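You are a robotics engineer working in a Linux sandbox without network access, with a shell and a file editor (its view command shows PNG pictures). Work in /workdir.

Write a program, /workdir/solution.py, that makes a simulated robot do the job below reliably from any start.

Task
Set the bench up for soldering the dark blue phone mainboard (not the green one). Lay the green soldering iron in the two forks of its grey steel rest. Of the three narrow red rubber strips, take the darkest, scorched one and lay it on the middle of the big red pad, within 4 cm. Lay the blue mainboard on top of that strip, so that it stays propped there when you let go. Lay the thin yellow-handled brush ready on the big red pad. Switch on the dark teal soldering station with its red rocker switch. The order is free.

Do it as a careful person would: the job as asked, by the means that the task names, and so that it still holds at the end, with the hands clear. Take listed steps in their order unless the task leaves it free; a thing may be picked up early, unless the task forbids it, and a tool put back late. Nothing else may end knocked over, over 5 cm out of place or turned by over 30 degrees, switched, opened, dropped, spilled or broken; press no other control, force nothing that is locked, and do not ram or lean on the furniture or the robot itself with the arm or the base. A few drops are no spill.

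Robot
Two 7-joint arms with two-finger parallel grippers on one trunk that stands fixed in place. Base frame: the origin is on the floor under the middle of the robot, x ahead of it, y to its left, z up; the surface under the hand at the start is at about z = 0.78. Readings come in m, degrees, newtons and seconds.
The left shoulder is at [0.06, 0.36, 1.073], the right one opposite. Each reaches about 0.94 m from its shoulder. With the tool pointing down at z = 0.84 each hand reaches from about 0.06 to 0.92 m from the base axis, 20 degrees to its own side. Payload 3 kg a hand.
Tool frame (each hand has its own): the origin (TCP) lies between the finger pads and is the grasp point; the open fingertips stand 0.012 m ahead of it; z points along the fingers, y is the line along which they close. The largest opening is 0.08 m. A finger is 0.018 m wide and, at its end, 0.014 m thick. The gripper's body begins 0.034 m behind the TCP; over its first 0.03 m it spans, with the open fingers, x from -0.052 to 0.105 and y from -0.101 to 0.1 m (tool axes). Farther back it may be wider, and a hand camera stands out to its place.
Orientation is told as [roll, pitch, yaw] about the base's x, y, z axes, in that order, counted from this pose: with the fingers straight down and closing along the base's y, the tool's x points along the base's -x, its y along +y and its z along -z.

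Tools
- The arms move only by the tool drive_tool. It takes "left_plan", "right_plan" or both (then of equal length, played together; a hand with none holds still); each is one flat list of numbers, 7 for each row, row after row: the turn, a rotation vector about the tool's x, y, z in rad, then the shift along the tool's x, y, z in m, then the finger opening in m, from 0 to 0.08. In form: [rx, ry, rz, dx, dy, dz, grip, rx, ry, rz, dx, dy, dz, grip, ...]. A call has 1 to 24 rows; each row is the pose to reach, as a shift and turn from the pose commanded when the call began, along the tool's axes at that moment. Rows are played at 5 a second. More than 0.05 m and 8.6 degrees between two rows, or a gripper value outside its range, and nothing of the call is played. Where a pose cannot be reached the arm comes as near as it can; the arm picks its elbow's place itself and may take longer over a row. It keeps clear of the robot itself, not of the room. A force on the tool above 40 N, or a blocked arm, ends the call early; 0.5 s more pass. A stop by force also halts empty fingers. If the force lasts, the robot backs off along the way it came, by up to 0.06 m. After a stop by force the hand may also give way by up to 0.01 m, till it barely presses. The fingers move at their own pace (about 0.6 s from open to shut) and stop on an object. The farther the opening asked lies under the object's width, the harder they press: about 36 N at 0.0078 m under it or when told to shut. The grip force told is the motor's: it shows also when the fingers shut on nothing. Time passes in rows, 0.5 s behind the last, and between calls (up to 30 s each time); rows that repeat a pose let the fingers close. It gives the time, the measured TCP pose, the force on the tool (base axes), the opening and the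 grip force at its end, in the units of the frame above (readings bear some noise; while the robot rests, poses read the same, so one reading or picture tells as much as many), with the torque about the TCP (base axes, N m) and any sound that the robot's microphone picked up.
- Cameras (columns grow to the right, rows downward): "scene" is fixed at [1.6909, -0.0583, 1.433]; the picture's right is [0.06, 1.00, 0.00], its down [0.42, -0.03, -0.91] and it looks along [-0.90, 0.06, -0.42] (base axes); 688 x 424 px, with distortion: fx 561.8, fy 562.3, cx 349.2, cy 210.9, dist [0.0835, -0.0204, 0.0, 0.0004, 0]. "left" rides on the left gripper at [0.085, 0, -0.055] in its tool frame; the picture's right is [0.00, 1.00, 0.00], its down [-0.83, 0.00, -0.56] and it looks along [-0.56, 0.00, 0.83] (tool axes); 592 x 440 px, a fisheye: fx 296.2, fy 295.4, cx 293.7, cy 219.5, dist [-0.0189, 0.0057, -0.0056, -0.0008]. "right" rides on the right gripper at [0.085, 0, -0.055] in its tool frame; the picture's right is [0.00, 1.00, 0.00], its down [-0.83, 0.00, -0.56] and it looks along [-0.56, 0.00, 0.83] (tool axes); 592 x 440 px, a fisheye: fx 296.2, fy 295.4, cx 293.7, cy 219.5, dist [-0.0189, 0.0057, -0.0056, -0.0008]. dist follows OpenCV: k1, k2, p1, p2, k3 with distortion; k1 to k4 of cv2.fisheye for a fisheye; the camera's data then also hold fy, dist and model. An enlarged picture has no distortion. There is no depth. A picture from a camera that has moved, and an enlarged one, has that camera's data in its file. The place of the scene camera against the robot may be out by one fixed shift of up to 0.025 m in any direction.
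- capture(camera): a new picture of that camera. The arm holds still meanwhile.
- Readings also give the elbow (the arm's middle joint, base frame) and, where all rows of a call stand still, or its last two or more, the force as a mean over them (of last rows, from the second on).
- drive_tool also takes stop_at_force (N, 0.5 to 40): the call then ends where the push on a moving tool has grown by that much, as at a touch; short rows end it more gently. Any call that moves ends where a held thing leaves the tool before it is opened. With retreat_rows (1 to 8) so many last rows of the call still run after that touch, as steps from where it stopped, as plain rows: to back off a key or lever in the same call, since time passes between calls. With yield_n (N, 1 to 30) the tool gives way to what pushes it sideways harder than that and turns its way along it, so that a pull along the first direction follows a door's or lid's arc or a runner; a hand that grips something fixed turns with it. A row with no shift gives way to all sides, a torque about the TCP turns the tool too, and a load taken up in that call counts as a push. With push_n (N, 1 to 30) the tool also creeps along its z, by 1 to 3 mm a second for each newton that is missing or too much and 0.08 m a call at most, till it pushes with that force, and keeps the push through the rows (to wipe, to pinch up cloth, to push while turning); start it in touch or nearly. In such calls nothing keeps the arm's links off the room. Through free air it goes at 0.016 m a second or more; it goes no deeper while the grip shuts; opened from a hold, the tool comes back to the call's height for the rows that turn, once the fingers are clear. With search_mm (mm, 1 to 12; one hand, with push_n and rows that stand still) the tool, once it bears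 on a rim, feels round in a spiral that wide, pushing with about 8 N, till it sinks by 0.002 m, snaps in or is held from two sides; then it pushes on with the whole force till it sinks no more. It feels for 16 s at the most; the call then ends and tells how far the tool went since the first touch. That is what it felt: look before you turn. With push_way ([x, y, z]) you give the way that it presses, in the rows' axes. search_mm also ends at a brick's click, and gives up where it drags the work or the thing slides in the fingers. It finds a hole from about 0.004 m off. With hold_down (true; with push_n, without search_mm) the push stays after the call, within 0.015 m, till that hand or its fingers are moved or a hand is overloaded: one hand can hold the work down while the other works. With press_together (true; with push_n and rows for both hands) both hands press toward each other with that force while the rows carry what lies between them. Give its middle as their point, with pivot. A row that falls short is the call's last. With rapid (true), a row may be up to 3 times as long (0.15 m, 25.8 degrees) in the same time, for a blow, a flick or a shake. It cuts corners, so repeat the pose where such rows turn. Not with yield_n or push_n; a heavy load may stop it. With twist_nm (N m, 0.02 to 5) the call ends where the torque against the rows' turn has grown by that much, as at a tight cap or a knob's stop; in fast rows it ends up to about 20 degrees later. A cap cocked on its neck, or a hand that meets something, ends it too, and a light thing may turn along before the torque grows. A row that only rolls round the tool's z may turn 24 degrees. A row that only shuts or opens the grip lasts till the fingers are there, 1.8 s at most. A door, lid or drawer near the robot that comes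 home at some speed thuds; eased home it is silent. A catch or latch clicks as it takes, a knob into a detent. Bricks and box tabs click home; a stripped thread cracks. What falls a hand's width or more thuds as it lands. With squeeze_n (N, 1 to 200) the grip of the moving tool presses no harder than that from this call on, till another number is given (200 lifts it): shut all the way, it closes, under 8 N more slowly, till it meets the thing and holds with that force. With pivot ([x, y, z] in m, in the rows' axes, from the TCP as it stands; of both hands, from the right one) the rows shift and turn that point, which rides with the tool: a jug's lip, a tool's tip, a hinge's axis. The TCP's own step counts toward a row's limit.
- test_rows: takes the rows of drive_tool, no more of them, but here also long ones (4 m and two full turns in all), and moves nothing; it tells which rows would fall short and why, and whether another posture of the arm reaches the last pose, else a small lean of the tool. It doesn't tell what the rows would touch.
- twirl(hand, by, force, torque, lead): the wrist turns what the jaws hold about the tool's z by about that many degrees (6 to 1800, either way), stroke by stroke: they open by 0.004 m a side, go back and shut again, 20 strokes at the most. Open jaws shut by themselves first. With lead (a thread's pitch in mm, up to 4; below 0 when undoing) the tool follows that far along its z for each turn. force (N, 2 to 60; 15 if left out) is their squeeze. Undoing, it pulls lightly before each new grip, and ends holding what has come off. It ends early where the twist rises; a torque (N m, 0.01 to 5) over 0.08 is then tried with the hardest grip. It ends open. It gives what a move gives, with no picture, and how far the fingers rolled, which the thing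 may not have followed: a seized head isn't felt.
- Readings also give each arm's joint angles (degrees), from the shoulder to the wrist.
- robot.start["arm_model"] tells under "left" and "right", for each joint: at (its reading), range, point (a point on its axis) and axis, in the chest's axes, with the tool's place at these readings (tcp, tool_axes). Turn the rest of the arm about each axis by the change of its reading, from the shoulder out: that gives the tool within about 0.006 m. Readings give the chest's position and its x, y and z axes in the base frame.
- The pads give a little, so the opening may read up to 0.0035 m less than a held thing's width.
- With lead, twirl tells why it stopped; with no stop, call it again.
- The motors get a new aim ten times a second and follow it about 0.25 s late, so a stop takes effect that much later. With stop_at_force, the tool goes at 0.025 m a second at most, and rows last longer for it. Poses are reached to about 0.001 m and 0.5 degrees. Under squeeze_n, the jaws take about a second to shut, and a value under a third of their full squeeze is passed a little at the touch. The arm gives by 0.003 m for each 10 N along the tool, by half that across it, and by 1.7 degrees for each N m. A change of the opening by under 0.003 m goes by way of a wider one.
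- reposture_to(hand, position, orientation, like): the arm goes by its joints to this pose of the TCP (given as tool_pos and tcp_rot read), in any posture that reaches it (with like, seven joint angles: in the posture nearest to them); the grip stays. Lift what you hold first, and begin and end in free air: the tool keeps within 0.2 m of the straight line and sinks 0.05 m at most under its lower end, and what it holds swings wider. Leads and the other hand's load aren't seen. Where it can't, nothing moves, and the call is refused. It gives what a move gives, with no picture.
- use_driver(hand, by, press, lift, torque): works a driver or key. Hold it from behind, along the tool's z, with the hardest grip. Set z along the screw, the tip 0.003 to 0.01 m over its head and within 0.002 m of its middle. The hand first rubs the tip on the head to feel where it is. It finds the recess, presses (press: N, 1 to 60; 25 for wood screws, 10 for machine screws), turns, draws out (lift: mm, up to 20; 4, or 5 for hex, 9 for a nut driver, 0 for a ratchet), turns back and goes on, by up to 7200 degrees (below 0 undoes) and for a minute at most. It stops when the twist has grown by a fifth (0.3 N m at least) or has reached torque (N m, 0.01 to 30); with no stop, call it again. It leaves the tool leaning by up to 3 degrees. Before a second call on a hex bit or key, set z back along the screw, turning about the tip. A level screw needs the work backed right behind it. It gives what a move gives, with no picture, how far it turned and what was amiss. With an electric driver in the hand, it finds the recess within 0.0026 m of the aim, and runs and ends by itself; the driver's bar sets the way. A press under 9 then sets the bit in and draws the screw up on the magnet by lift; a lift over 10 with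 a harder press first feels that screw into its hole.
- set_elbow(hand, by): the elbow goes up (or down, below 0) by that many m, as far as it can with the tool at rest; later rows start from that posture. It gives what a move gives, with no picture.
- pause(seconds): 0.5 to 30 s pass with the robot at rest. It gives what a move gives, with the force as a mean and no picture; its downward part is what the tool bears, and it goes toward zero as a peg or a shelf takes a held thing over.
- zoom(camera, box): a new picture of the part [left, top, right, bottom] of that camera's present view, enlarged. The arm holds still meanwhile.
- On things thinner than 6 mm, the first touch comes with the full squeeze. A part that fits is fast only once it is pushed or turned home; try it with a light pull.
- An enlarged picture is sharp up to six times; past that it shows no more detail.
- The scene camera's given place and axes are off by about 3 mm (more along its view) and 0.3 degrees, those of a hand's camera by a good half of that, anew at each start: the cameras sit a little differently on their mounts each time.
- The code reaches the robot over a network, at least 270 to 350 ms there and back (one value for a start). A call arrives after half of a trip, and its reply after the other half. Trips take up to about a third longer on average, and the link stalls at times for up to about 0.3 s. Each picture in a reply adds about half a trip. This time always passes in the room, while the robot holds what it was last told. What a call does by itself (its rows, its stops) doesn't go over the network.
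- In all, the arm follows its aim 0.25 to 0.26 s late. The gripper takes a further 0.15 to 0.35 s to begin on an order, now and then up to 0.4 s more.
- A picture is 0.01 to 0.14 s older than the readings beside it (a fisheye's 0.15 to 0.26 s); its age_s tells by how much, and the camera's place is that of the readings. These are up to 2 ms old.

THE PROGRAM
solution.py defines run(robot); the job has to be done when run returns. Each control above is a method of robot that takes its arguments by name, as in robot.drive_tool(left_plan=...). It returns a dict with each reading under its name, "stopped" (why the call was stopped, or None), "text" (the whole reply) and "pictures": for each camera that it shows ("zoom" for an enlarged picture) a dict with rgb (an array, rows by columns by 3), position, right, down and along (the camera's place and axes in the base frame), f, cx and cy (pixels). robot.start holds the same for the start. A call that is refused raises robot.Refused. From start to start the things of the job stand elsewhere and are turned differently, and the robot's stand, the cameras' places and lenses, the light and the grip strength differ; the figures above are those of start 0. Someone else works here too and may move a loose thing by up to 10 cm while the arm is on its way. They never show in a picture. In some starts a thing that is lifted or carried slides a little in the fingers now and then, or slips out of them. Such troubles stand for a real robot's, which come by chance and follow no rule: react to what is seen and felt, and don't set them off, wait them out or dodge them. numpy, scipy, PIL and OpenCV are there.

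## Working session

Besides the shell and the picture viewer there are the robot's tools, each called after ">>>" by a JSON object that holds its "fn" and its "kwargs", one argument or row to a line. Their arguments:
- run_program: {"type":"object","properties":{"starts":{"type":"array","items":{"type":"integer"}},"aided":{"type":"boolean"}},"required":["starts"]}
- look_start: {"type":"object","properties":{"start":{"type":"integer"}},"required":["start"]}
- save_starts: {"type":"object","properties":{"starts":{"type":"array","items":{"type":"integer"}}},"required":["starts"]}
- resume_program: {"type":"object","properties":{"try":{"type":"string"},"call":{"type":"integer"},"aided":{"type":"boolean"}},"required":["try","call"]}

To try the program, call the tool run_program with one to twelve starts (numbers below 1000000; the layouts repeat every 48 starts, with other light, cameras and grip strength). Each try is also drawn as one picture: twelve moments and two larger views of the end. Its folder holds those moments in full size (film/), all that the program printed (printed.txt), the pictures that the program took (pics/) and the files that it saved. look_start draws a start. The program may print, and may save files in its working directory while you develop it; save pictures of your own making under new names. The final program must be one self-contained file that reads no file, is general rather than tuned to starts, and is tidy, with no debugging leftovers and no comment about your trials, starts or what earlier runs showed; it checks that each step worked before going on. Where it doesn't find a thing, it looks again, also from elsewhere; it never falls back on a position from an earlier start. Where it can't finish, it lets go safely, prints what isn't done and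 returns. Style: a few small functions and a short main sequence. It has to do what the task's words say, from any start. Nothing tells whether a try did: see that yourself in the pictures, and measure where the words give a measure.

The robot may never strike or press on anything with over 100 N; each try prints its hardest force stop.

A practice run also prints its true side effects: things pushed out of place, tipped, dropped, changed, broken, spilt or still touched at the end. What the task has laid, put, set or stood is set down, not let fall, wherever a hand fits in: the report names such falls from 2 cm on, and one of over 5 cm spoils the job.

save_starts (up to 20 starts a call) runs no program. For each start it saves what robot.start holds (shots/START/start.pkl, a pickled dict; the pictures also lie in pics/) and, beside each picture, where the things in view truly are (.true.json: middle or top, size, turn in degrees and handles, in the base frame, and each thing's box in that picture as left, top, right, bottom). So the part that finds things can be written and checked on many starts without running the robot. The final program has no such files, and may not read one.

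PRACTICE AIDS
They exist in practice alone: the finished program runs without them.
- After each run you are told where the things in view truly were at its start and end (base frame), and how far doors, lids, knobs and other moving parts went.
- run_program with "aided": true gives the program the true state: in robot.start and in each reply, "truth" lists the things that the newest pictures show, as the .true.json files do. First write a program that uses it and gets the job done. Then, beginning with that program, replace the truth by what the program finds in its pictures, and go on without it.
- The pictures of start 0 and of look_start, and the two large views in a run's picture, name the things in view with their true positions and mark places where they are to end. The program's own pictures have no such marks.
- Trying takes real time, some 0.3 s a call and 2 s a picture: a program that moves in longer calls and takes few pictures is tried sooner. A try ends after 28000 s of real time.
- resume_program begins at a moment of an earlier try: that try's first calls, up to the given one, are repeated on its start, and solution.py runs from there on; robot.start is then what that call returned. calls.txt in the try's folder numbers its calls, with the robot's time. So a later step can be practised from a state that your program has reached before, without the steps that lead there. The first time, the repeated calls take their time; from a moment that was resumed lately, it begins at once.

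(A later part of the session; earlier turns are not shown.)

View /workdir/pics/a.png

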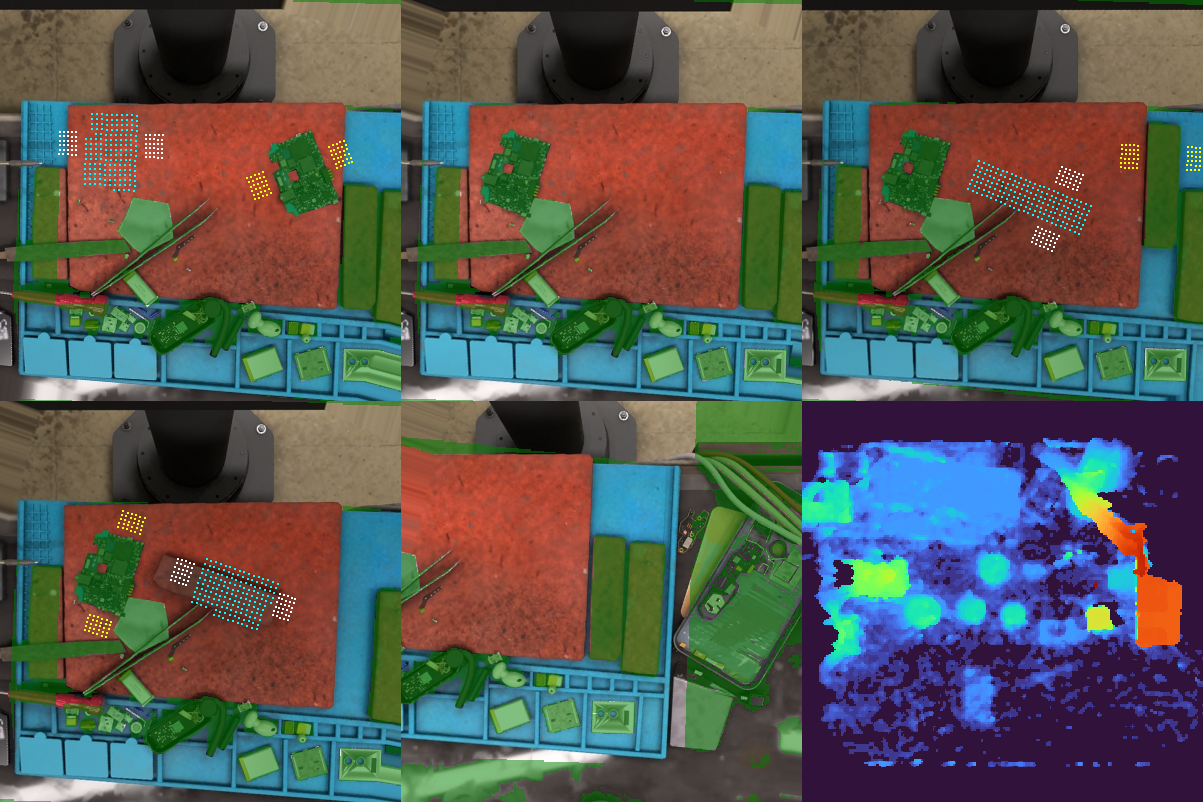

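```bash
cd /workdir && wc -l dev/p*.py && cat dev/p1_vision.py
```

```text
  268 dev/p1_vision.py
  172 dev/p2_motion.py
  321 dev/p3_steps.py
   53 dev/p9_debug.py
  814 total
"""Set the bench up for soldering the blue mainboard.

The left hand carries the things and the right hand works the switch. Things are found by fitting
their outlines to top views from the hand cameras, and every step is checked in a new picture.
Lengths are in metres and angles in degrees, in the base frame unless said otherwise.
"""
from collections import namedtuple
from functools import lru_cache
from itertools import product

import cv2
import numpy as np
from scipy import ndimage
from scipy.spatial.transform import Rotation

TABLE = 0.78
GOOD_FIT = 0.45

Place = namedtuple("Place", "xy yaw")
Cue = namedtuple("Cue", "height outline colour", defaults=[None])  # no colour: edges count
Thing = namedtuple("Thing", "name cues")


class Setback(Exception):
    """A move did not go as planned."""


class Lost(Setback):
    """A thing is not to be seen from anywhere."""


# ---------------------------------------------------------------- what the things look like

def box(length, width, x=0.0, y=0.0):
    return np.array([[-1, -1], [1, -1], [1, 1], [-1, 1]]) * [length / 2, width / 2] + [x, y]


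def polygon(*millimetres):
    return np.reshape(millimetres, (-1, 2)) / 1000


def rod(*millimetres):
    """Outline of a round thing, from pairs of a position along it and the radius there."""
    side = polygon(*millimetres)
    return np.vstack([side, side[::-1] * [1, -1]])


def tint(hues, saturations, values=(0.12, 1)):
    def mask(rgb):
        hue, saturation, value = cv2.split(cv2.cvtColor(rgb, cv2.COLOR_RGB2HSV))
        return (((hue - hues[0]) % 360 <= hues[1] - hues[0])
                & (saturations[0] <= saturation) & (saturation <= saturations[1])
                & (values[0] <= value) & (value <= values[1]))
    return mask


red = tint((-20, 22), (0.25, 1))
yellow = tint((40, 62), (0.4, 1), (0.35, 1))
green = tint((90, 165), (0.4, 1))
cyan = tint((180, 208), (0.4, 1), (0.3, 1))
teal = tint((90, 250), (0.02, 0.45), (0.12, 0.6))
grey = tint((0, 360), (0, 0.3), (0, 1))


def navy(rgb):
    return (rgb.max(axis=2) < 0.6) & ~red(rgb) & ~cyan(rgb) & ~green(rgb)


def scorched(rgb):
    """Above zero for rubber that is much darker than the rest in the picture, below for the rest."""
    rubber = red(rgb)
    glow = cv2.GaussianBlur(rgb[..., 0] - rgb[..., 2], None, 1)
    usual = np.percentile(glow[rubber], 70) if rubber.any() else 1
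    return rubber * np.clip((0.8 - glow / usual) / 0.15, -1, 1)


def steel(rgb):
    """Above zero for grey that is lighter than what lies round it."""
    light = np.log(rgb.mean(axis=2) + 0.03)
    return grey(rgb) * np.clip((light - cv2.GaussianBlur(light, None, 25)) / 0.2, -1, 1)


def coloured(height, outline, colour):
    return [Cue(height, outline), Cue(height, outline, colour)]


PAD = Thing("big red pad", coloured(0.008, polygon(
    -112, 84, 0, 80, 105, 72, 111, -73, 0, -78, -113, -82), red))
STRIP = Thing("scorched strip", coloured(0.012, box(0.098, 0.027), scorched))
BOARD = Thing("blue mainboard", coloured(0.010, polygon(
    -30, 21, 31, 20, 29, -16, 24, -21, -9, -20, -10, -13, -17, -13, -17, -18, -26, -18, -30, -13), navy)
    + [Cue(0.010, box(0.004, 0.008, -0.027, -0.013), cyan),
       Cue(0.010, box(0.010, 0.005, 0.023, -0.017), cyan)])
IRON = Thing("soldering iron", coloured(0.017, rod(-51, 7.5, -33, 7.5, -31, 6, 52, 5.5, 76, 3.5), green)
             + [Cue(0.012, rod(-100, 1.5, -56, 1.5))])
BRUSH = Thing("yellow brush", coloured(0.005, rod(-68, 2.4, 1, 4, 37, 2.7), yellow)
              + [Cue(0.004, rod(38, 2.6, 59, 2.6, 68, 0))])
FORKS = [(-0.04, 0.0), (0.04, 0.0)]
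REST = Thing("iron's rest", coloured(0.005, box(0.13, 0.05), steel)
             + [cue for fork in FORKS for cue in coloured(0.025, box(0.004, 0.036, *fork), steel)])
LADEN_REST = Thing("iron's rest", REST.cues[:1] + REST.cues[3::2])
SWITCH = Thing("station's switch", coloured(0.048, box(0.083, 0.108, 0.0135, 0.033), teal)
               + coloured(0.053, box(0.020, 0.013), red))


# ---------------------------------------------------------------- seeing

def placed(points, place):
    """Points of a thing's own frame, with the thing lying at the place."""
    cos, sin = np.cos(np.radians(place.yaw)), np.sin(np.radians(place.yaw))
    return np.asarray(points) @ np.array([[cos, sin], [-sin, cos]]) + place.xy


def relative(points, place):
    """Points of the base frame in the frame of a thing lying at the place."""
    return placed(np.asarray(points) - place.xy, Place(0, -place.yaw))


def project(picture, points):
    """Columns and rows of points in a hand camera's picture, and which of them it shows."""
    rays = np.asarray(points) - picture["position"]
    depth = np.maximum(rays @ picture["along"], 1e-6)
    x, y = rays @ picture["right"] / depth, rays @ picture["down"] / depth
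    slope = np.maximum(np.hypot(x, y), 1e-9)
    shown = (y < 0.23) & (slope < 1.5)  # above the fingers and inside the lens
    if picture.get("model") == "fisheye":
        angle = np.arctan(slope)
        scale = angle * np.polyval([*picture["dist"][::-1], 1], angle ** 2) / slope
        x, y = x * scale, y * scale
    column = picture["cx"] + x * picture["f"]
    row = picture["cy"] + y * picture.get("fy", picture["f"])
    rows, columns = picture["rgb"].shape[:2]
    shown &= (column >= 0) & (column <= columns - 1) & (row >= 0) & (row <= rows - 1)
    return np.float32(column), np.float32(row), shown


def grid(centre, cells, step):
    offsets = np.arange(-cells, cells + 1) * step
    return np.dstack(np.meshgrid(offsets, offsets, indexing="ij")) + centre


def top_view(picture, xy, height, colour=None):
    """The picture (or where it has a colour) at a grid of points at a height over the table."""
    column, row, shown = project(picture, np.dstack([xy, np.full(xy.shape[:2], TABLE + height)]))
    image = np.float32(picture["rgb"]) / 255
    if colour:
        image = np.float32(colour(cv2.GaussianBlur(image, None, 0.6)))
    stride = np.median(np.hypot(np.diff(column), np.diff(row)))
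    image = cv2.GaussianBlur(image, None, np.clip(0.35 * stride, 0.3, 3))
    return cv2.remap(image, column, row, cv2.INTER_LINEAR, borderMode=cv2.BORDER_REPLICATE), shown


def evidence(picture, xy, cue):
    """Per grid point: the cue's colour, or else the direction of the edge as a doubled angle."""
    view, shown = top_view(picture, xy, cue.height, cue.colour)
    if cue.colour:
        return view * shown
    logs, tensor = np.log(view + 0.03), 0
    for plane in (logs.mean(axis=2), logs[..., 0] - logs[..., 2]):
        dx, dy = np.gradient(plane)
        tensor = tensor + np.dstack([dx * dx - dy * dy, 2 * dx * dy, dx * dx + dy * dy])
    tensor = cv2.GaussianBlur(tensor, None, 1)
    return np.float32(tensor[..., :2] / (tensor[..., 2:] + 0.04 ** 2) * shown[..., None])


def area(outline, cells, step):
    """Mask of an outline on a grid round the origin."""
    corners = np.int32((outline[:, ::-1] / step + cells) * 16)
    return cv2.fillPoly(np.zeros((2 * cells + 1,) * 2, np.float32), [corners], 1, shift=4)


def stencil(cue, yaw, cells, step):
    """Weights on the evidence: colour inside the outline and not round it, or edges along it."""
    outline = placed(cue.outline, Place(0, yaw))
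    if cue.colour:
        inside = area(outline, cells, step)
        rim = cv2.dilate(inside, np.ones((7, 7))) - inside
        return inside / inside.sum() - 0.4 * rim / rim.sum()
    sides = np.roll(outline, -1, axis=0) - outline
    counts = np.int32(np.hypot(*sides.T) / step * 2) + 1
    spots = np.repeat(sides / counts[:, None], counts, axis=0).cumsum(axis=0) + outline[0]
    angles = np.repeat(2 * np.arctan2(sides[:, 1], sides[:, 0]), counts)
    weights = np.zeros((2 * cells + 1, 2 * cells + 1, 2), np.float32)
    np.add.at(weights, tuple(np.int32(np.rint(spots / step) + cells).T),
              -np.c_[np.cos(angles), np.sin(angles)] / len(spots))
    return weights


def best_fit(picture, thing, centre, reach, step, yaws):
    """The place within reach of the centre where all cues of the thing fit best, and how well."""
    cells, fits = int(reach / step), 1
    for cue in thing.cues:
        size = int(np.hypot(*cue.outline.T).max() / step) + 5
        image = evidence(picture, grid(centre, cells + size, step), cue)
        fits = fits * np.array([cv2.matchTemplate(image, stencil(cue, yaw, size, step), cv2.TM_CCORR)
                                for yaw in yaws]).clip(0.01)
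    turn, i, j = np.unravel_index(fits.argmax(), fits.shape)
    return Place(grid(centre, cells, step)[i, j], yaws[turn]), fits.max() ** (1 / len(thing.cues))


def find(picture, thing, centre, reach):
    """Where the picture shows the thing within reach of the centre, or None."""
    rough, _ = best_fit(picture, thing, centre, reach, 0.0025, np.arange(-180, 180, 4))
    yaws = rough.yaw + np.r_[-4:5, 176:185]
    place, fit = best_fit(picture, thing, rough.xy, 0.035, 0.001, yaws)
    return place if fit > GOOD_FIT else None


def covers(thing, place, xy, margin=0.0):
    """Which of the points lie within the length and width of the thing at the place."""
    outline, points = np.vstack([cue.outline for cue in thing.cues]), relative(xy, place)
    return np.all((points >= outline.min(axis=0) - margin) & (points <= outline.max(axis=0) + margin), -1)


class Ground:
    """Which points of a millimetre grid are taken, and how much room there is round the others."""

    def __init__(self, xy, taken):
        self.xy, self.taken = xy, taken
        self.room = np.float32(ndimage.distance_transform_edt(~taken)) / 1000

    def plus(self, thing, place, margin=0.0):
        return Ground(self.xy, self.taken | covers(thing, place, self.xy, margin))

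    def minus(self, thing, place, margin=0.003):
        return Ground(self.xy, self.taken & ~covers(thing, place, self.xy, margin))

    def on(self, thing, place):
        return Ground(self.xy, self.taken | ~covers(thing, place, self.xy, -0.004))

    def crowding(self, points):
        """A cost for each footprint (its points along the last axis but one): 0 free, 2 touching, 8 covered."""
        cells = np.int32((points - self.xy[0, 0]) * 1000 + 0.5).clip(0, len(self.xy) - 1)
        room = self.room[cells[..., 0], cells[..., 1]]
        least = room.min(axis=-1)
        return 1.5 * (1 - least / 0.005).clip(0) ** 2 + 0.5 * np.exp(-least / 0.012) + 6 * (room == 0).mean(axis=-1)


def ground_in(picture, pad):
    """The ground that a close picture shows: all is taken that is not bare pad, mat or table."""
    def table(rgb):
        light = np.log(rgb.mean(axis=2) + 0.03)
        return grey(rgb) & (abs(light - np.median(light[grey(rgb)])) < 0.3)

    xy = grid(picture["position"][:2], 200, 0.001)
    rubber, mat, top = (top_view(picture, xy, 0.007, colour)[0] > 0.6 for colour in (red, cyan, table))
    near = covers(PAD, pad, xy, 0.08)
    outline = cv2.findNonZero(cv2.erode(np.uint8((rubber | mat) & near), np.ones((5, 5))))
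    on_mat = np.zeros(near.shape, np.uint8)
    if outline is not None:
        cv2.fillConvexPoly(on_mat, cv2.convexHull(outline), 1)
    inside, rim = covers(PAD, pad, xy, -0.008), covers(PAD, pad, xy, 0.002)
    seamless = cv2.morphologyEx(np.uint8(rubber & rim | mat), cv2.MORPH_CLOSE, np.ones((5, 5))) > 0
    return Ground(xy, ~np.select([inside, on_mat > 0, near], [rubber, seamless, True], top))


def stereo(first, second, step=0.00125):
    """Points above the table, from two wide pictures taken a little apart at one height."""
    baseline = (second["position"] - first["position"])[:2]
    length = np.linalg.norm(baseline)
    frame = Place(first["position"][:2], np.degrees(np.arctan2(*baseline[::-1])) - 90)
    xy = placed(grid(0, 480, step), frame)
    (left, shown), (right, _) = top_view(first, xy, 0), top_view(second, xy, 0)
    matcher = cv2.StereoSGBM_create(-int(length / step), 112, 5, 600, 3600, 1, 0, 15, 150, 1)
    shift = matcher.compute(np.uint8(left * 255), np.uint8(right * 255)) / 16 * step
    good = shown & (shift > 0)
    ground = np.c_[xy[good], np.full(good.sum(), TABLE)]
    return ground + (first["position"] - ground) * (shift[good] / (length + shift[good]))[:, None]
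```

```bash
cd /workdir && cat dev/p2_motion.py
```

```text
# ---------------------------------------------------------------- moving
# A pose is [x, y, z, yaw, pitch] of the TCP; the pitch is a lean about the line the fingers close on.

TIP = 0.012
CAMERA = np.array([0.085, 0, -0.055])
LOOK_PITCH, CAMERA_PITCH = 20, 34
OPEN = 0.08


def block(*spans):
    """Points that fill a block, given by its span along each axis."""
    return np.array(list(product(*(np.linspace(a, b, int((b - a) / 0.012) + 2) for a, b in spans))))


HAND = np.vstack([
    block((-0.022, 0.022), (-0.101, 0.101), (-0.05, -0.034)),
    block((-0.028, 0.028), (-0.101, 0.101), (-0.10, -0.06)),
    block((-0.052, -0.03), (-0.017, 0.017), (-0.082, -0.046)),
    block((0.06, 0.11), (-0.016, 0.016), (-0.09, -0.05)),
    block((-0.044, 0.044), (-0.044, 0.088), (-0.155, -0.10)),
    block((-0.06, 0.06), (-0.06, 0.06), (-0.18, -0.155))])


@lru_cache
def hand_shape(opening, down_to):
    """Points of the hand in the tool frame, with its fingers down to the given z."""
    return np.vstack([HAND, block((-0.009, 0.009), (-opening / 2 - 0.026, opening / 2 + 0.026), (-0.034, -0.02)),
                      block((-0.009, 0.009), (-opening / 2 - 0.016, opening / 2 + 0.016), (-0.02, down_to))])


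def axes(pose):
    return Rotation.from_euler("yz", [pose[4], pose[3]], degrees=True).as_matrix() * [-1, 1, -1]


def at_height(pose, z):
    return np.r_[pose[:2], z, pose[3:]]


def line(start, end, step):
    """Poses from the start (left out) to the end, each within one row's reach of the last."""
    rows = max(np.linalg.norm((end - start)[:3]) / step, np.linalg.norm((end - start)[3:]) / 8, 1)
    return list(np.linspace(start, end, int(np.ceil(rows)) + 1)[1:])


class Relief:
    """How high the bench and the things on it stand, as far as they have been seen."""
    CORNER, STEP = np.array([0.0, -0.8]), 0.004

    def __init__(self):
        self.heights, self.widened = np.full((330, 430), TABLE), {}

    def cells(self, points):
        cells = np.int32((points[:, :2] - self.CORNER) / self.STEP)
        return tuple(cells.clip(0, np.subtract(self.heights.shape, 1)).T)

    def add(self, points):
        seen = np.zeros_like(self.heights)
        np.maximum.at(seen, self.cells(points), points[:, 2])
        self.heights, self.widened = np.maximum(self.heights, ndimage.median_filter(seen, 3)), {}

    def lowest(self, pose, shape, margin):
        """The lowest TCP height at which the shape passes over all that is within the margin of it."""
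        if margin not in self.widened:
            self.widened[margin] = ndimage.maximum_filter(self.heights, 2 * round(margin / self.STEP) + 1)
        offsets = shape @ axes(pose).T
        return (self.widened[margin][self.cells(offsets + pose[:3])] - offsets[:, 2]).max()


class Arm:
    def __init__(self, robot, side, relief):
        self.robot, self.side, self.relief = robot, side, relief
        self.sign = 1 if side == "left" else -1
        self.shoulder = np.add(robot.start["chest position"], [0.06, 0.36 * self.sign, 0])
        self.mid_yaw, self.opening, self.camera_error = -75 * self.sign, OPEN, np.zeros(2)
        self.read(robot.start)

    def read(self, reply):
        roll, pitch, yaw = reply[self.side + "_tcp_rot"]
        self.pose = np.r_[reply[self.side + "_tool_pos"], self.wrapped(yaw), pitch]
        self.axes = Rotation.from_euler("xyz", [roll, pitch, yaw], degrees=True).as_matrix() * [-1, 1, -1]
        self.width, self.view = reply[self.side + "_width"], None

    def wrapped(self, yaw):
        return (yaw - self.mid_yaw + 180) % 360 - 180 + self.mid_yaw

    def overreach(self, pose):
        """Above zero where the arm would be stretched or the wrist turned too far for the pose."""
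        along = axes(pose)[:, 2]
        flange = pose[:3] - 0.207 * along - self.shoulder
        across = flange - along * (flange @ along)
        stretch = np.linalg.norm(flange - 0.088 * across / np.linalg.norm(across))
        return max(stretch - 0.7, (abs(pose[3] - self.mid_yaw) - 125) / 100, 0)

    def drawn_in(self, pose):
        """The pose, brought towards the shoulder as far as the arm needs."""
        inward = np.r_[self.shoulder[:2] - pose[:2], 0, 0, 0]
        shifted = (pose + share * inward for share in np.arange(0, 0.5, 0.01))
        return next((near for near in shifted if not self.overreach(near)), pose)

    def follow(self, poses, **options):
        """Drive through the poses; True if a touch that was asked for ended the move."""
        for first in range(0, len(poses), 20):
            rows = [np.r_[Rotation.from_matrix(self.axes.T @ axes(pose)).as_rotvec(),
                          (pose - self.pose)[:3] @ self.axes, self.opening] for pose in poses[first:first + 20]]
            reply = self.robot.drive_tool(**{self.side + "_plan": np.ravel(rows).tolist()}, **options)
            self.read(reply)
            if reply["stopped"] and "stop_at_force" in options and "left the tool" not in reply["stopped"]:
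                return True
            if reply["stopped"] or any("out of reach" in key for key in reply):
                raise Setback(reply["stopped"] or "a pose is out of reach")
        return False

    def jaws(self, opening, **options):
        self.opening = min(opening, OPEN)
        self.follow([self.pose] * (2 if opening else 6), **options)

    def travel(self, goal, load=np.empty((0, 3)), step=0.04):
        """Rise, pass over what stands between, and come down to the goal as far as it is clear."""
        shape = np.vstack([hand_shape(self.width if len(load) else self.opening, TIP), load])
        level = max(self.pose[2], goal[2])
        way = np.array([self.pose] + [self.drawn_in(pose) for pose in line(
            at_height(self.pose, level), at_height(goal, level), step)])
        needed = [self.relief.lowest(pose, shape, 0.016) + 0.012 for pose in way]
        way[:, 2] = np.maximum(ndimage.maximum_filter1d(needed, 3), level)
        stops = [self.pose, *way, at_height(way[-1], max(goal[2], needed[-1]))]
        self.follow([pose for start, end in zip(stops, stops[1:]) for pose in line(start, end, step)]
                    + stops[-1:] * 2)

    def touch(self, pose, force=2):
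        """Go down gently at the pose until something is felt."""
        for rise, step in ((0.02, 0.005), (-0.015, 0.003)):
            if self.follow(line(self.pose, at_height(pose, pose[2] + rise), step), stop_at_force=force):
                return
        raise Setback("nothing was felt under the hand")

    def let_go(self, opening):
        """Open the fingers and lift them clear."""
        self.jaws(opening)
        self.follow(line(self.pose, at_height(self.pose, self.pose[2] + 0.03), 0.01))

    def look(self, xy, enlarged=True, yaw=None):
        """A picture from right above a point."""
        def pose_for(yaw):
            turn = np.r_[0, 0, 0, yaw, LOOK_PITCH]
            return turn + np.r_[np.r_[xy, TABLE + (0.31 if enlarged else 0.4)] - axes(turn) @ CAMERA, 0, 0]

        yaws = self.mid_yaw + np.arange(-120, 121, 15) if yaw is None else [yaw]
        self.opening = OPEN
        self.travel(min(map(pose_for, yaws), key=lambda p: 1e4 * self.overreach(p) + abs(p[3] - self.pose[3])))
        if enlarged:
            lens = self.robot.start["pictures"][self.side]
            column, row = int(lens["cx"]), max(int(lens["cy"] - lens["f"] * np.radians(CAMERA_PITCH - LOOK_PITCH)), 135)
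            reply = self.robot.zoom(camera=self.side, box=[column - 135, row - 135, column + 135, row + 135])
        else:
            reply = self.robot.capture(camera=self.side)
        picture = dict(reply["pictures"]["zoom" if enlarged else self.side])
        picture["position"] = picture["position"] - np.r_[placed(self.camera_error, Place(0, self.pose[3])), 0]
        self.view = picture if enlarged else None
        return picture

    def calibrate(self, thing, xy):
        """Learn the camera's sideways error from how a thing seems to shift when the hand turns round."""
        first, second = (find(self.look(xy, yaw=yaw), thing, xy, 0.02) for yaw in (-180 * self.sign, 0))
        if first and second and np.linalg.norm(second.xy - first.xy) < 0.015:
            self.camera_error = self.camera_error + (second.xy - first.xy) / 2

    def park(self):
        self.travel(np.array([0.48, 0.5 * self.sign, TABLE + 0.42, 0, 0]))
```

```bash
cd /workdir && cat dev/p3_steps.py
```

```text
# ---------------------------------------------------------------- handling

Grip = namedtuple("Grip", "spot turn pitch skew width")
Handling = namedtuple("Handling", "level squeeze grips")
Plan = namedtuple("Plan", "cost grip start goal")


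def grips(along, width, turns=(0, 180), pitches=(0,), skews=(0,), across=0):
    """Ways to hold a thing, at spots given in millimetres of its own frame."""
    spots = [(x / 1000, across / 1000) for x in along]
    return [Grip(*choice, width) for choice in product(spots, turns, pitches, skews)]


PAD_TOP, SEAT_TOP, STRIP_THICKNESS = TABLE + 0.008, TABLE + 0.024, 0.008
HANDLING = {
    IRON.name: Handling(PAD_TOP, 200, grips(range(0, 21, 5), 0.012)),
    STRIP.name: Handling(PAD_TOP, 200, grips(range(-24, 25, 4), 0.027)),
    BOARD.name: Handling(PAD_TOP, 15, grips(range(-4, 9, 4), 0.044) + grips([0], 0.061, (90, 270), across=4)),
    BRUSH.name: Handling(TABLE, 200, grips(range(-54, 49, 6), 0.007, pitches=(0, -12, 12, -20, 20, -27, 24),
                                           skews=(0, -15, 15, -30, 30, -45, 45)))}


def gap(grip):
    """How far the fingers open to go down round the thing."""
    skew = np.radians(abs(grip.skew))
    return grip.width / np.cos(skew) + 0.018 * np.tan(skew) + 0.011


def fingertips(opening):
    """Points of the two fingertips, round the TCP."""
    tip = np.array(list(product(np.linspace(-0.009, 0.009, 6), opening / 2 + np.linspace(0.001, 0.014, 5))))
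    return np.vstack([tip, -tip])


def body(thing):
    """Points that fill the thing's outline."""
    masks = [area(cue.outline, 30, 0.004) for cue in thing.cues]
    return grid(0, 30, 0.004)[np.max(masks, axis=0) > 0]


def distance(points, xy):
    return np.linalg.norm(points - xy, axis=-1)


class Bench:
    """The two arms, and what they have seen of the bench."""
    LOOKOUTS = {"left": [(0.40, 0.0), (0.58, 0.25), (0.76, 0.27), (0.42, 0.28), (0.62, -0.05), (0.88, 0.1),
                         (0.86, 0.45), (0.38, -0.2)],
                "right": [(0.6, -0.2), (0.6, 0.0), (0.42, -0.15), (0.75, -0.2)]}

    def __init__(self, robot):
        self.relief, self.hints, self.tried, self.pad = Relief(), {}, [], None
        self.left, self.right = Arm(robot, "left", self.relief), Arm(robot, "right", self.relief)

    def scan(self, xy):
        """Add the surroundings of a point to the relief, and return a wide picture of them."""
        first, second = (self.left.look(np.add(xy, [0, shift]), False, 0 if xy[0] < 0.7 else -180)
                         for shift in (-0.025, 0.025))
        self.relief.add(stereo(first, second))
        return first

    def leads(self, thing, arm):
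        """Points worth a close look: where the thing last was, then what wide pictures suggest."""
        if thing.name in self.hints:
            yield self.hints[thing.name]
        near = self.hints.get(thing.name, arm.pose[:2])
        for xy in sorted(self.LOOKOUTS[arm.side], key=lambda xy: distance(near, xy)):
            place = find(arm.look(xy, enlarged=False), thing, xy, 0.3)
            if place:
                yield place.xy

    def locate(self, thing, arm=None):
        """Where the thing lies now; the arm's view is then a close picture of it."""
        arm = arm or self.left
        for xy in self.leads(thing, arm):
            for _ in range(2):
                if not arm.view or distance(arm.view["position"][:2], xy) > 0.08:
                    arm.look(xy)
                place = find(arm.view, thing, xy, 0.12)
                if not place:
                    break
                xy = self.hints[thing.name] = place.xy
                if distance(arm.view["position"][:2], xy) <= 0.08:
                    break
            if place:
                return place
        raise Lost(f"the {thing.name} is nowhere to be seen")

    def sight(self, thing):
        """Where the thing lies now, and the ground round it."""
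        place = self.locate(thing)
        self.pad = place if thing is PAD else self.pad
        return place, ground_in(self.left.view, self.pad)

    def pose_for(self, place, grip, level, skew=0):
        """The pose in which the grip holds a thing at the place, with the fingertips at the level."""
        lean = np.radians(abs(grip.pitch))
        return np.r_[placed(grip.spot, place), level + TIP * np.cos(lean) + 0.009 * np.sin(lean),
                     self.left.wrapped(place.yaw + grip.turn + skew), grip.pitch]

    def hazard(self, pose, opening):
        """A cost for a pose that is hard to reach or brings the hand close to something."""
        cost, shape = 500 * self.left.overreach(pose), hand_shape(opening, -0.006)
        for margin, weight in ((0.0, 8), (0.004, 2), (0.008, 1), (0.016, 0.5)):
            cost += weight * np.clip((self.relief.lowest(pose, shape, margin) + 0.003 - pose[2]) / 0.015, 0, 1)
        return cost

    def picks(self, thing, place, ground):
        """The best few ways to pick the thing up where it lies, as plans without a goal."""
        handling, ground, plans = HANDLING[thing.name], ground.minus(thing, place), []
        for grip in handling.grips:
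            start = self.pose_for(place, grip, handling.level, grip.skew)
            cost = (abs(grip.spot[0]) / 0.06 + abs(grip.pitch) / 60 + abs(grip.skew) / 30
                    + sum(np.linalg.norm((start - old) / [0.008, 0.008, 1, 20, 20]) < 1 for old in self.tried)
                    + ground.crowding(placed(fingertips(gap(grip)), Place(start[:2], start[3])))
                    + self.hazard(start, gap(grip)))
            plans.append(Plan(cost, grip, start, None))
        return sorted(plans, key=lambda plan: plan.cost)[:10]

    def plan(self, thing, picks, spots, yaws, level, ground=None, distaste=0):
        """The best way to bring the thing to one of the spots, at one of the yaws, on the ground there."""
        plans, around, on_pad = [], np.asarray(spots)[:, None], ground and ground.on(PAD, self.pad)
        for yaw in yaws:
            costs = np.zeros(len(spots)) + distaste
            if ground:
                costs += 2 * on_pad.crowding(around + placed(body(thing), Place(0, yaw)))
            best = np.argsort(costs)[:60]
            for pick in picks:
                grip, total = pick.grip, costs[best] + pick.cost
                tips = placed(placed(fingertips(grip.width + 0.01), Place(grip.spot, grip.turn)), Place(0, yaw))
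                total += ground.crowding(around[best] + tips) if ground else 0
                goal = self.pose_for(Place(spots[best[total.argmin()]], yaw), grip, level)
                cost = total.min() + self.hazard(goal, grip.width + 0.01) + abs(goal[3] - pick.start[3]) / 600
                plans.append(Plan(cost, grip, pick.start, goal))
        return min(plans, key=lambda plan: plan.cost)

    def plan_on_pad(self, thing, picks, ground, distaste, level=PAD_TOP):
        """The best way to bring the thing to a free spot on the pad; distaste rates the spots."""
        spots = placed(grid(0, 28, 0.0035).reshape(-1, 2), self.pad)
        spots = spots[covers(PAD, self.pad, spots, -0.015) & (distaste(spots) < 8)]
        return self.plan(thing, picks, spots, self.pad.yaw + np.arange(0, 360, 10), level, ground, distaste(spots))

    def carry(self, thing, plan, force=2):
        """Pick the thing up, bring it over low, and set it down by touch."""
        arm, grip = self.left, plan.grip
        self.tried.append(plan.start)
        arm.opening = gap(grip)
        arm.travel(at_height(plan.start, plan.start[2] + 0.03))
        arm.touch(plan.start)
        arm.jaws(0, squeeze_n=HANDLING[thing.name].squeeze)
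        if not -0.0045 < arm.width - grip.width < 0.002:
            arm.let_go(gap(grip))
            raise Setback(f"the fingers did not close well on the {thing.name}")
        flat = relative(body(thing), Place(grip.spot, grip.turn))
        load = np.c_[flat, np.full(len(flat), -TIP)] @ axes([0, 0, 0, 0, grip.pitch])
        try:
            arm.travel(at_height(plan.goal, plan.goal[2] + 0.02), load, step=0.02)
            arm.touch(plan.goal, force)
        finally:
            self.hints[thing.name] = arm.pose[:2]
        arm.let_go(arm.width + 0.01)
        self.tried.pop()

    def slide_out(self, strip, ground):
        """Push the strip from between its neighbours, along its length, the way that has more room."""
        def free_run(end):
            lane = [placed(box(0.002, 0.012, 0.056 + run), end) for run in np.arange(0, 0.048, 0.002)]
            return 0.002 * np.cumprod(ground.crowding(np.array(lane)) < 2.1).sum()

        arm, ahead = self.left, max((strip, Place(strip.xy, strip.yaw + 180)), key=free_run)
        yaw = min((arm.wrapped(strip.yaw + turn) for turn in (90, 270)), key=lambda yaw: abs(yaw - arm.mid_yaw))
        start, end = (np.r_[placed([x, 0], ahead), PAD_TOP + TIP + 0.001, yaw, 0]
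                      for x in (-0.068, free_run(ahead) - 0.064))
        arm.opening = 0
        arm.travel(at_height(start, start[2] + 0.025))
        arm.follow(line(arm.pose, start, 0.004) + [start], stop_at_force=3)
        arm.follow([start] + line(start, end, 0.005), stop_at_force=12)
        self.hints[STRIP.name] = placed([0.064, 0], Place(arm.pose[:2], ahead.yaw))
        back = np.r_[placed([-0.004, 0], Place(arm.pose[:2], ahead.yaw)), arm.pose[2:]]
        arm.follow([back] + line(back, at_height(back, back[2] + 0.03), 0.015))

    def recover(self):
        """Set down whatever is still held, and lift the hands clear."""
        for arm in (self.left, self.right):
            try:
                if arm.opening == 0 and arm.width > 0.002:
                    arm.follow(line(arm.pose, at_height(arm.pose, TABLE), 0.003), stop_at_force=2)
                if arm.pose[2] < TABLE + 0.15:
                    arm.let_go(max(arm.opening, arm.width + 0.01))
            except (Setback, arm.robot.Refused) as error:
                print(f"The {arm.side} hand could not get clear: {error}")


# ---------------------------------------------------------------- the steps
# Each step looks whether its goal holds and returns True if so; if not, it makes one move towards it.

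def survey(bench):
    bench.right.park()
    for xy, things in zip(bench.LOOKOUTS["left"], [(PAD, STRIP, BOARD, IRON, REST), (BRUSH,), (BRUSH,)]):
        picture = bench.scan(xy)
        for thing in things:
            place = thing.name not in bench.hints and find(picture, thing, xy, 0.28)
            if place:
                bench.hints[thing.name] = place.xy
    bench.pad = bench.locate(PAD)
    bench.left.calibrate(PAD, bench.pad.xy)
    return True


def iron_on_rest(bench):
    iron, ground = bench.sight(IRON)
    rest, fit = best_fit(bench.left.view, LADEN_REST, iron.xy, 0.04, 0.001, iron.yaw + np.arange(-14, 15))
    along, across = relative(placed(FORKS, rest), iron).T
    if fit > GOOD_FIT and abs(across).max() < 0.011 and along.min() > -0.052 and along.max() < 0.065:
        return True
    picks = bench.picks(IRON, iron, ground)
    rest = rest if fit > GOOD_FIT else bench.locate(REST)
    yaw = rest.yaw + 180 * round((iron.yaw - rest.yaw) / 180)  # the cord stays on its side
    bench.carry(IRON, bench.plan(IRON, picks, [rest.xy], [yaw], SEAT_TOP + 0.002), force=3)


def strip_on_pad(bench):
    def off_middle(xy):
        return (distance(xy, pad.xy) / 0.03) ** 4 + 9 * (distance(xy, pad.xy) > 0.032)

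    def in_the_way(xy):
        beside = np.all(abs(relative(xy, strip)) < [0.13, 0.07], axis=-1)
        return 9 * beside + 200 * (0.08 - distance(xy, pad.xy)).clip(0)

    pad, middle = bench.sight(PAD)
    strip, beside = bench.sight(STRIP)
    if distance(strip.xy, pad.xy) < 0.036:
        return True
    board, around = bench.sight(BOARD)
    picks, free = bench.picks(STRIP, strip, beside), middle.minus(STRIP, strip, 0)
    plan, ideal = (bench.plan_on_pad(STRIP, picks, ground, off_middle, PAD_TOP + 0.004)
                   for ground in (free.plus(BOARD, board, 0.015), free.minus(BOARD, board)))
    if plan.cost > ideal.cost + 1 or covers(STRIP, strip, placed(body(BOARD), board), np.array([0.05, 0.024])).any():
        picks = bench.picks(BOARD, board, around.plus(STRIP, strip))
        bench.carry(BOARD, bench.plan_on_pad(BOARD, picks, middle.minus(BOARD, board).plus(STRIP, strip), in_the_way))
    elif beside.minus(STRIP, strip).crowding(placed(fingertips(gap(plan.grip)), Place(plan.start[:2], plan.start[3]))) > 3.5:
        bench.slide_out(strip, beside)
    else:
        bench.carry(STRIP, plan)


def board_on_strip(bench):
    strip, around_strip = bench.sight(STRIP)
    if distance(strip.xy, bench.pad.xy) > 0.04:
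        raise Lost("there is no strip on the middle of the pad")
    board, around = bench.sight(BOARD)
    if np.all(abs(relative(board.xy, strip)) < [0.025, 0.008]):
        return True
    picks, along = bench.picks(BOARD, board, around.plus(STRIP, strip)), np.linspace(-0.012, 0.012, 7)
    spots, ground = placed(np.c_[along, 0 * along], strip), around_strip.minus(BOARD, board).minus(STRIP, strip)
    bench.carry(BOARD, bench.plan(BOARD, picks, spots, [strip.yaw, strip.yaw + 180], PAD_TOP + STRIP_THICKNESS,
                                  ground, abs(along) / 0.02))


def brush_on_pad(bench):
    pad, ground = bench.sight(PAD)
    strip = find(bench.left.view, STRIP, pad.xy, 0.12)
    brush = bench.locate(BRUSH)
    if covers(PAD, pad, placed([(-0.05, 0), (0.05, 0)], brush), -0.004).all():
        return True
    bench.scan(brush.xy)
    picks = bench.picks(BRUSH, *bench.sight(BRUSH))
    ground = ground.minus(BRUSH, brush).plus(STRIP, strip) if strip else ground.minus(BRUSH, brush)
    bench.carry(BRUSH, bench.plan_on_pad(BRUSH, picks, ground, lambda xy: 0 * xy[:, 0]))


def lamp_lit(picture, switch):
    housing, *lamps = (np.median(top_view(picture, placed(grid(spot, 2, 0.0007), switch), 0.049)[0].max(axis=2))
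                       for spot in ((-0.018, 0.02), (0.033, 0.007), (0.033, -0.007)))
    return max(lamps) > max(0.55, 1.6 * housing)


def station_on(bench):
    arm = bench.right
    bench.left.park()
    switch = bench.locate(SWITCH, arm)
    if lamp_lit(arm.view, switch):
        return True
    arm.calibrate(SWITCH, switch.xy)
    switch = bench.locate(SWITCH, arm)
    yaw = min((arm.wrapped(switch.yaw + turn) for turn in (0, 180)), key=abs)
    press = np.r_[placed([0.013, 0], switch), TABLE + 0.053 + TIP, yaw, 0]
    arm.opening = 0
    arm.travel(at_height(press, press[2] + 0.03))
    arm.touch(press, force=8)
    arm.follow(line(arm.pose, at_height(arm.pose, press[2] + 0.04), 0.02))


def achieve(bench, step):
    """Repeat a step until its goal is seen to hold; the number of moves made, or None if it never does."""
    for moves in range(8):
        try:
            if step(bench):
                return moves
        except (Setback, bench.left.robot.Refused) as error:
            print(f"{step.__name__}: {error}")
            bench.recover()
            if isinstance(error, Lost):
                break
    return None


def run(robot):
    bench = Bench(robot)
    if achieve(bench, survey) is None:
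        print("Nothing is done: the bench could not be surveyed.")
        return
    laying = [iron_on_rest, strip_on_pad, board_on_strip, brush_on_pad]
    moves = {step: achieve(bench, step) for step in laying + [station_on]}
    bench.right.park()
    for _ in range(2):  # look it all over again, until a round finds nothing to put right
        moves.update({step: achieve(bench, step) for step in laying})
        if not any(moves[step] for step in laying):
            break
    undone = [step.__name__.replace("_", " ") for step, made in moves.items() if made is None]
    print("Not done: " + ", ".join(undone) if undone else "The bench is set up.")
```

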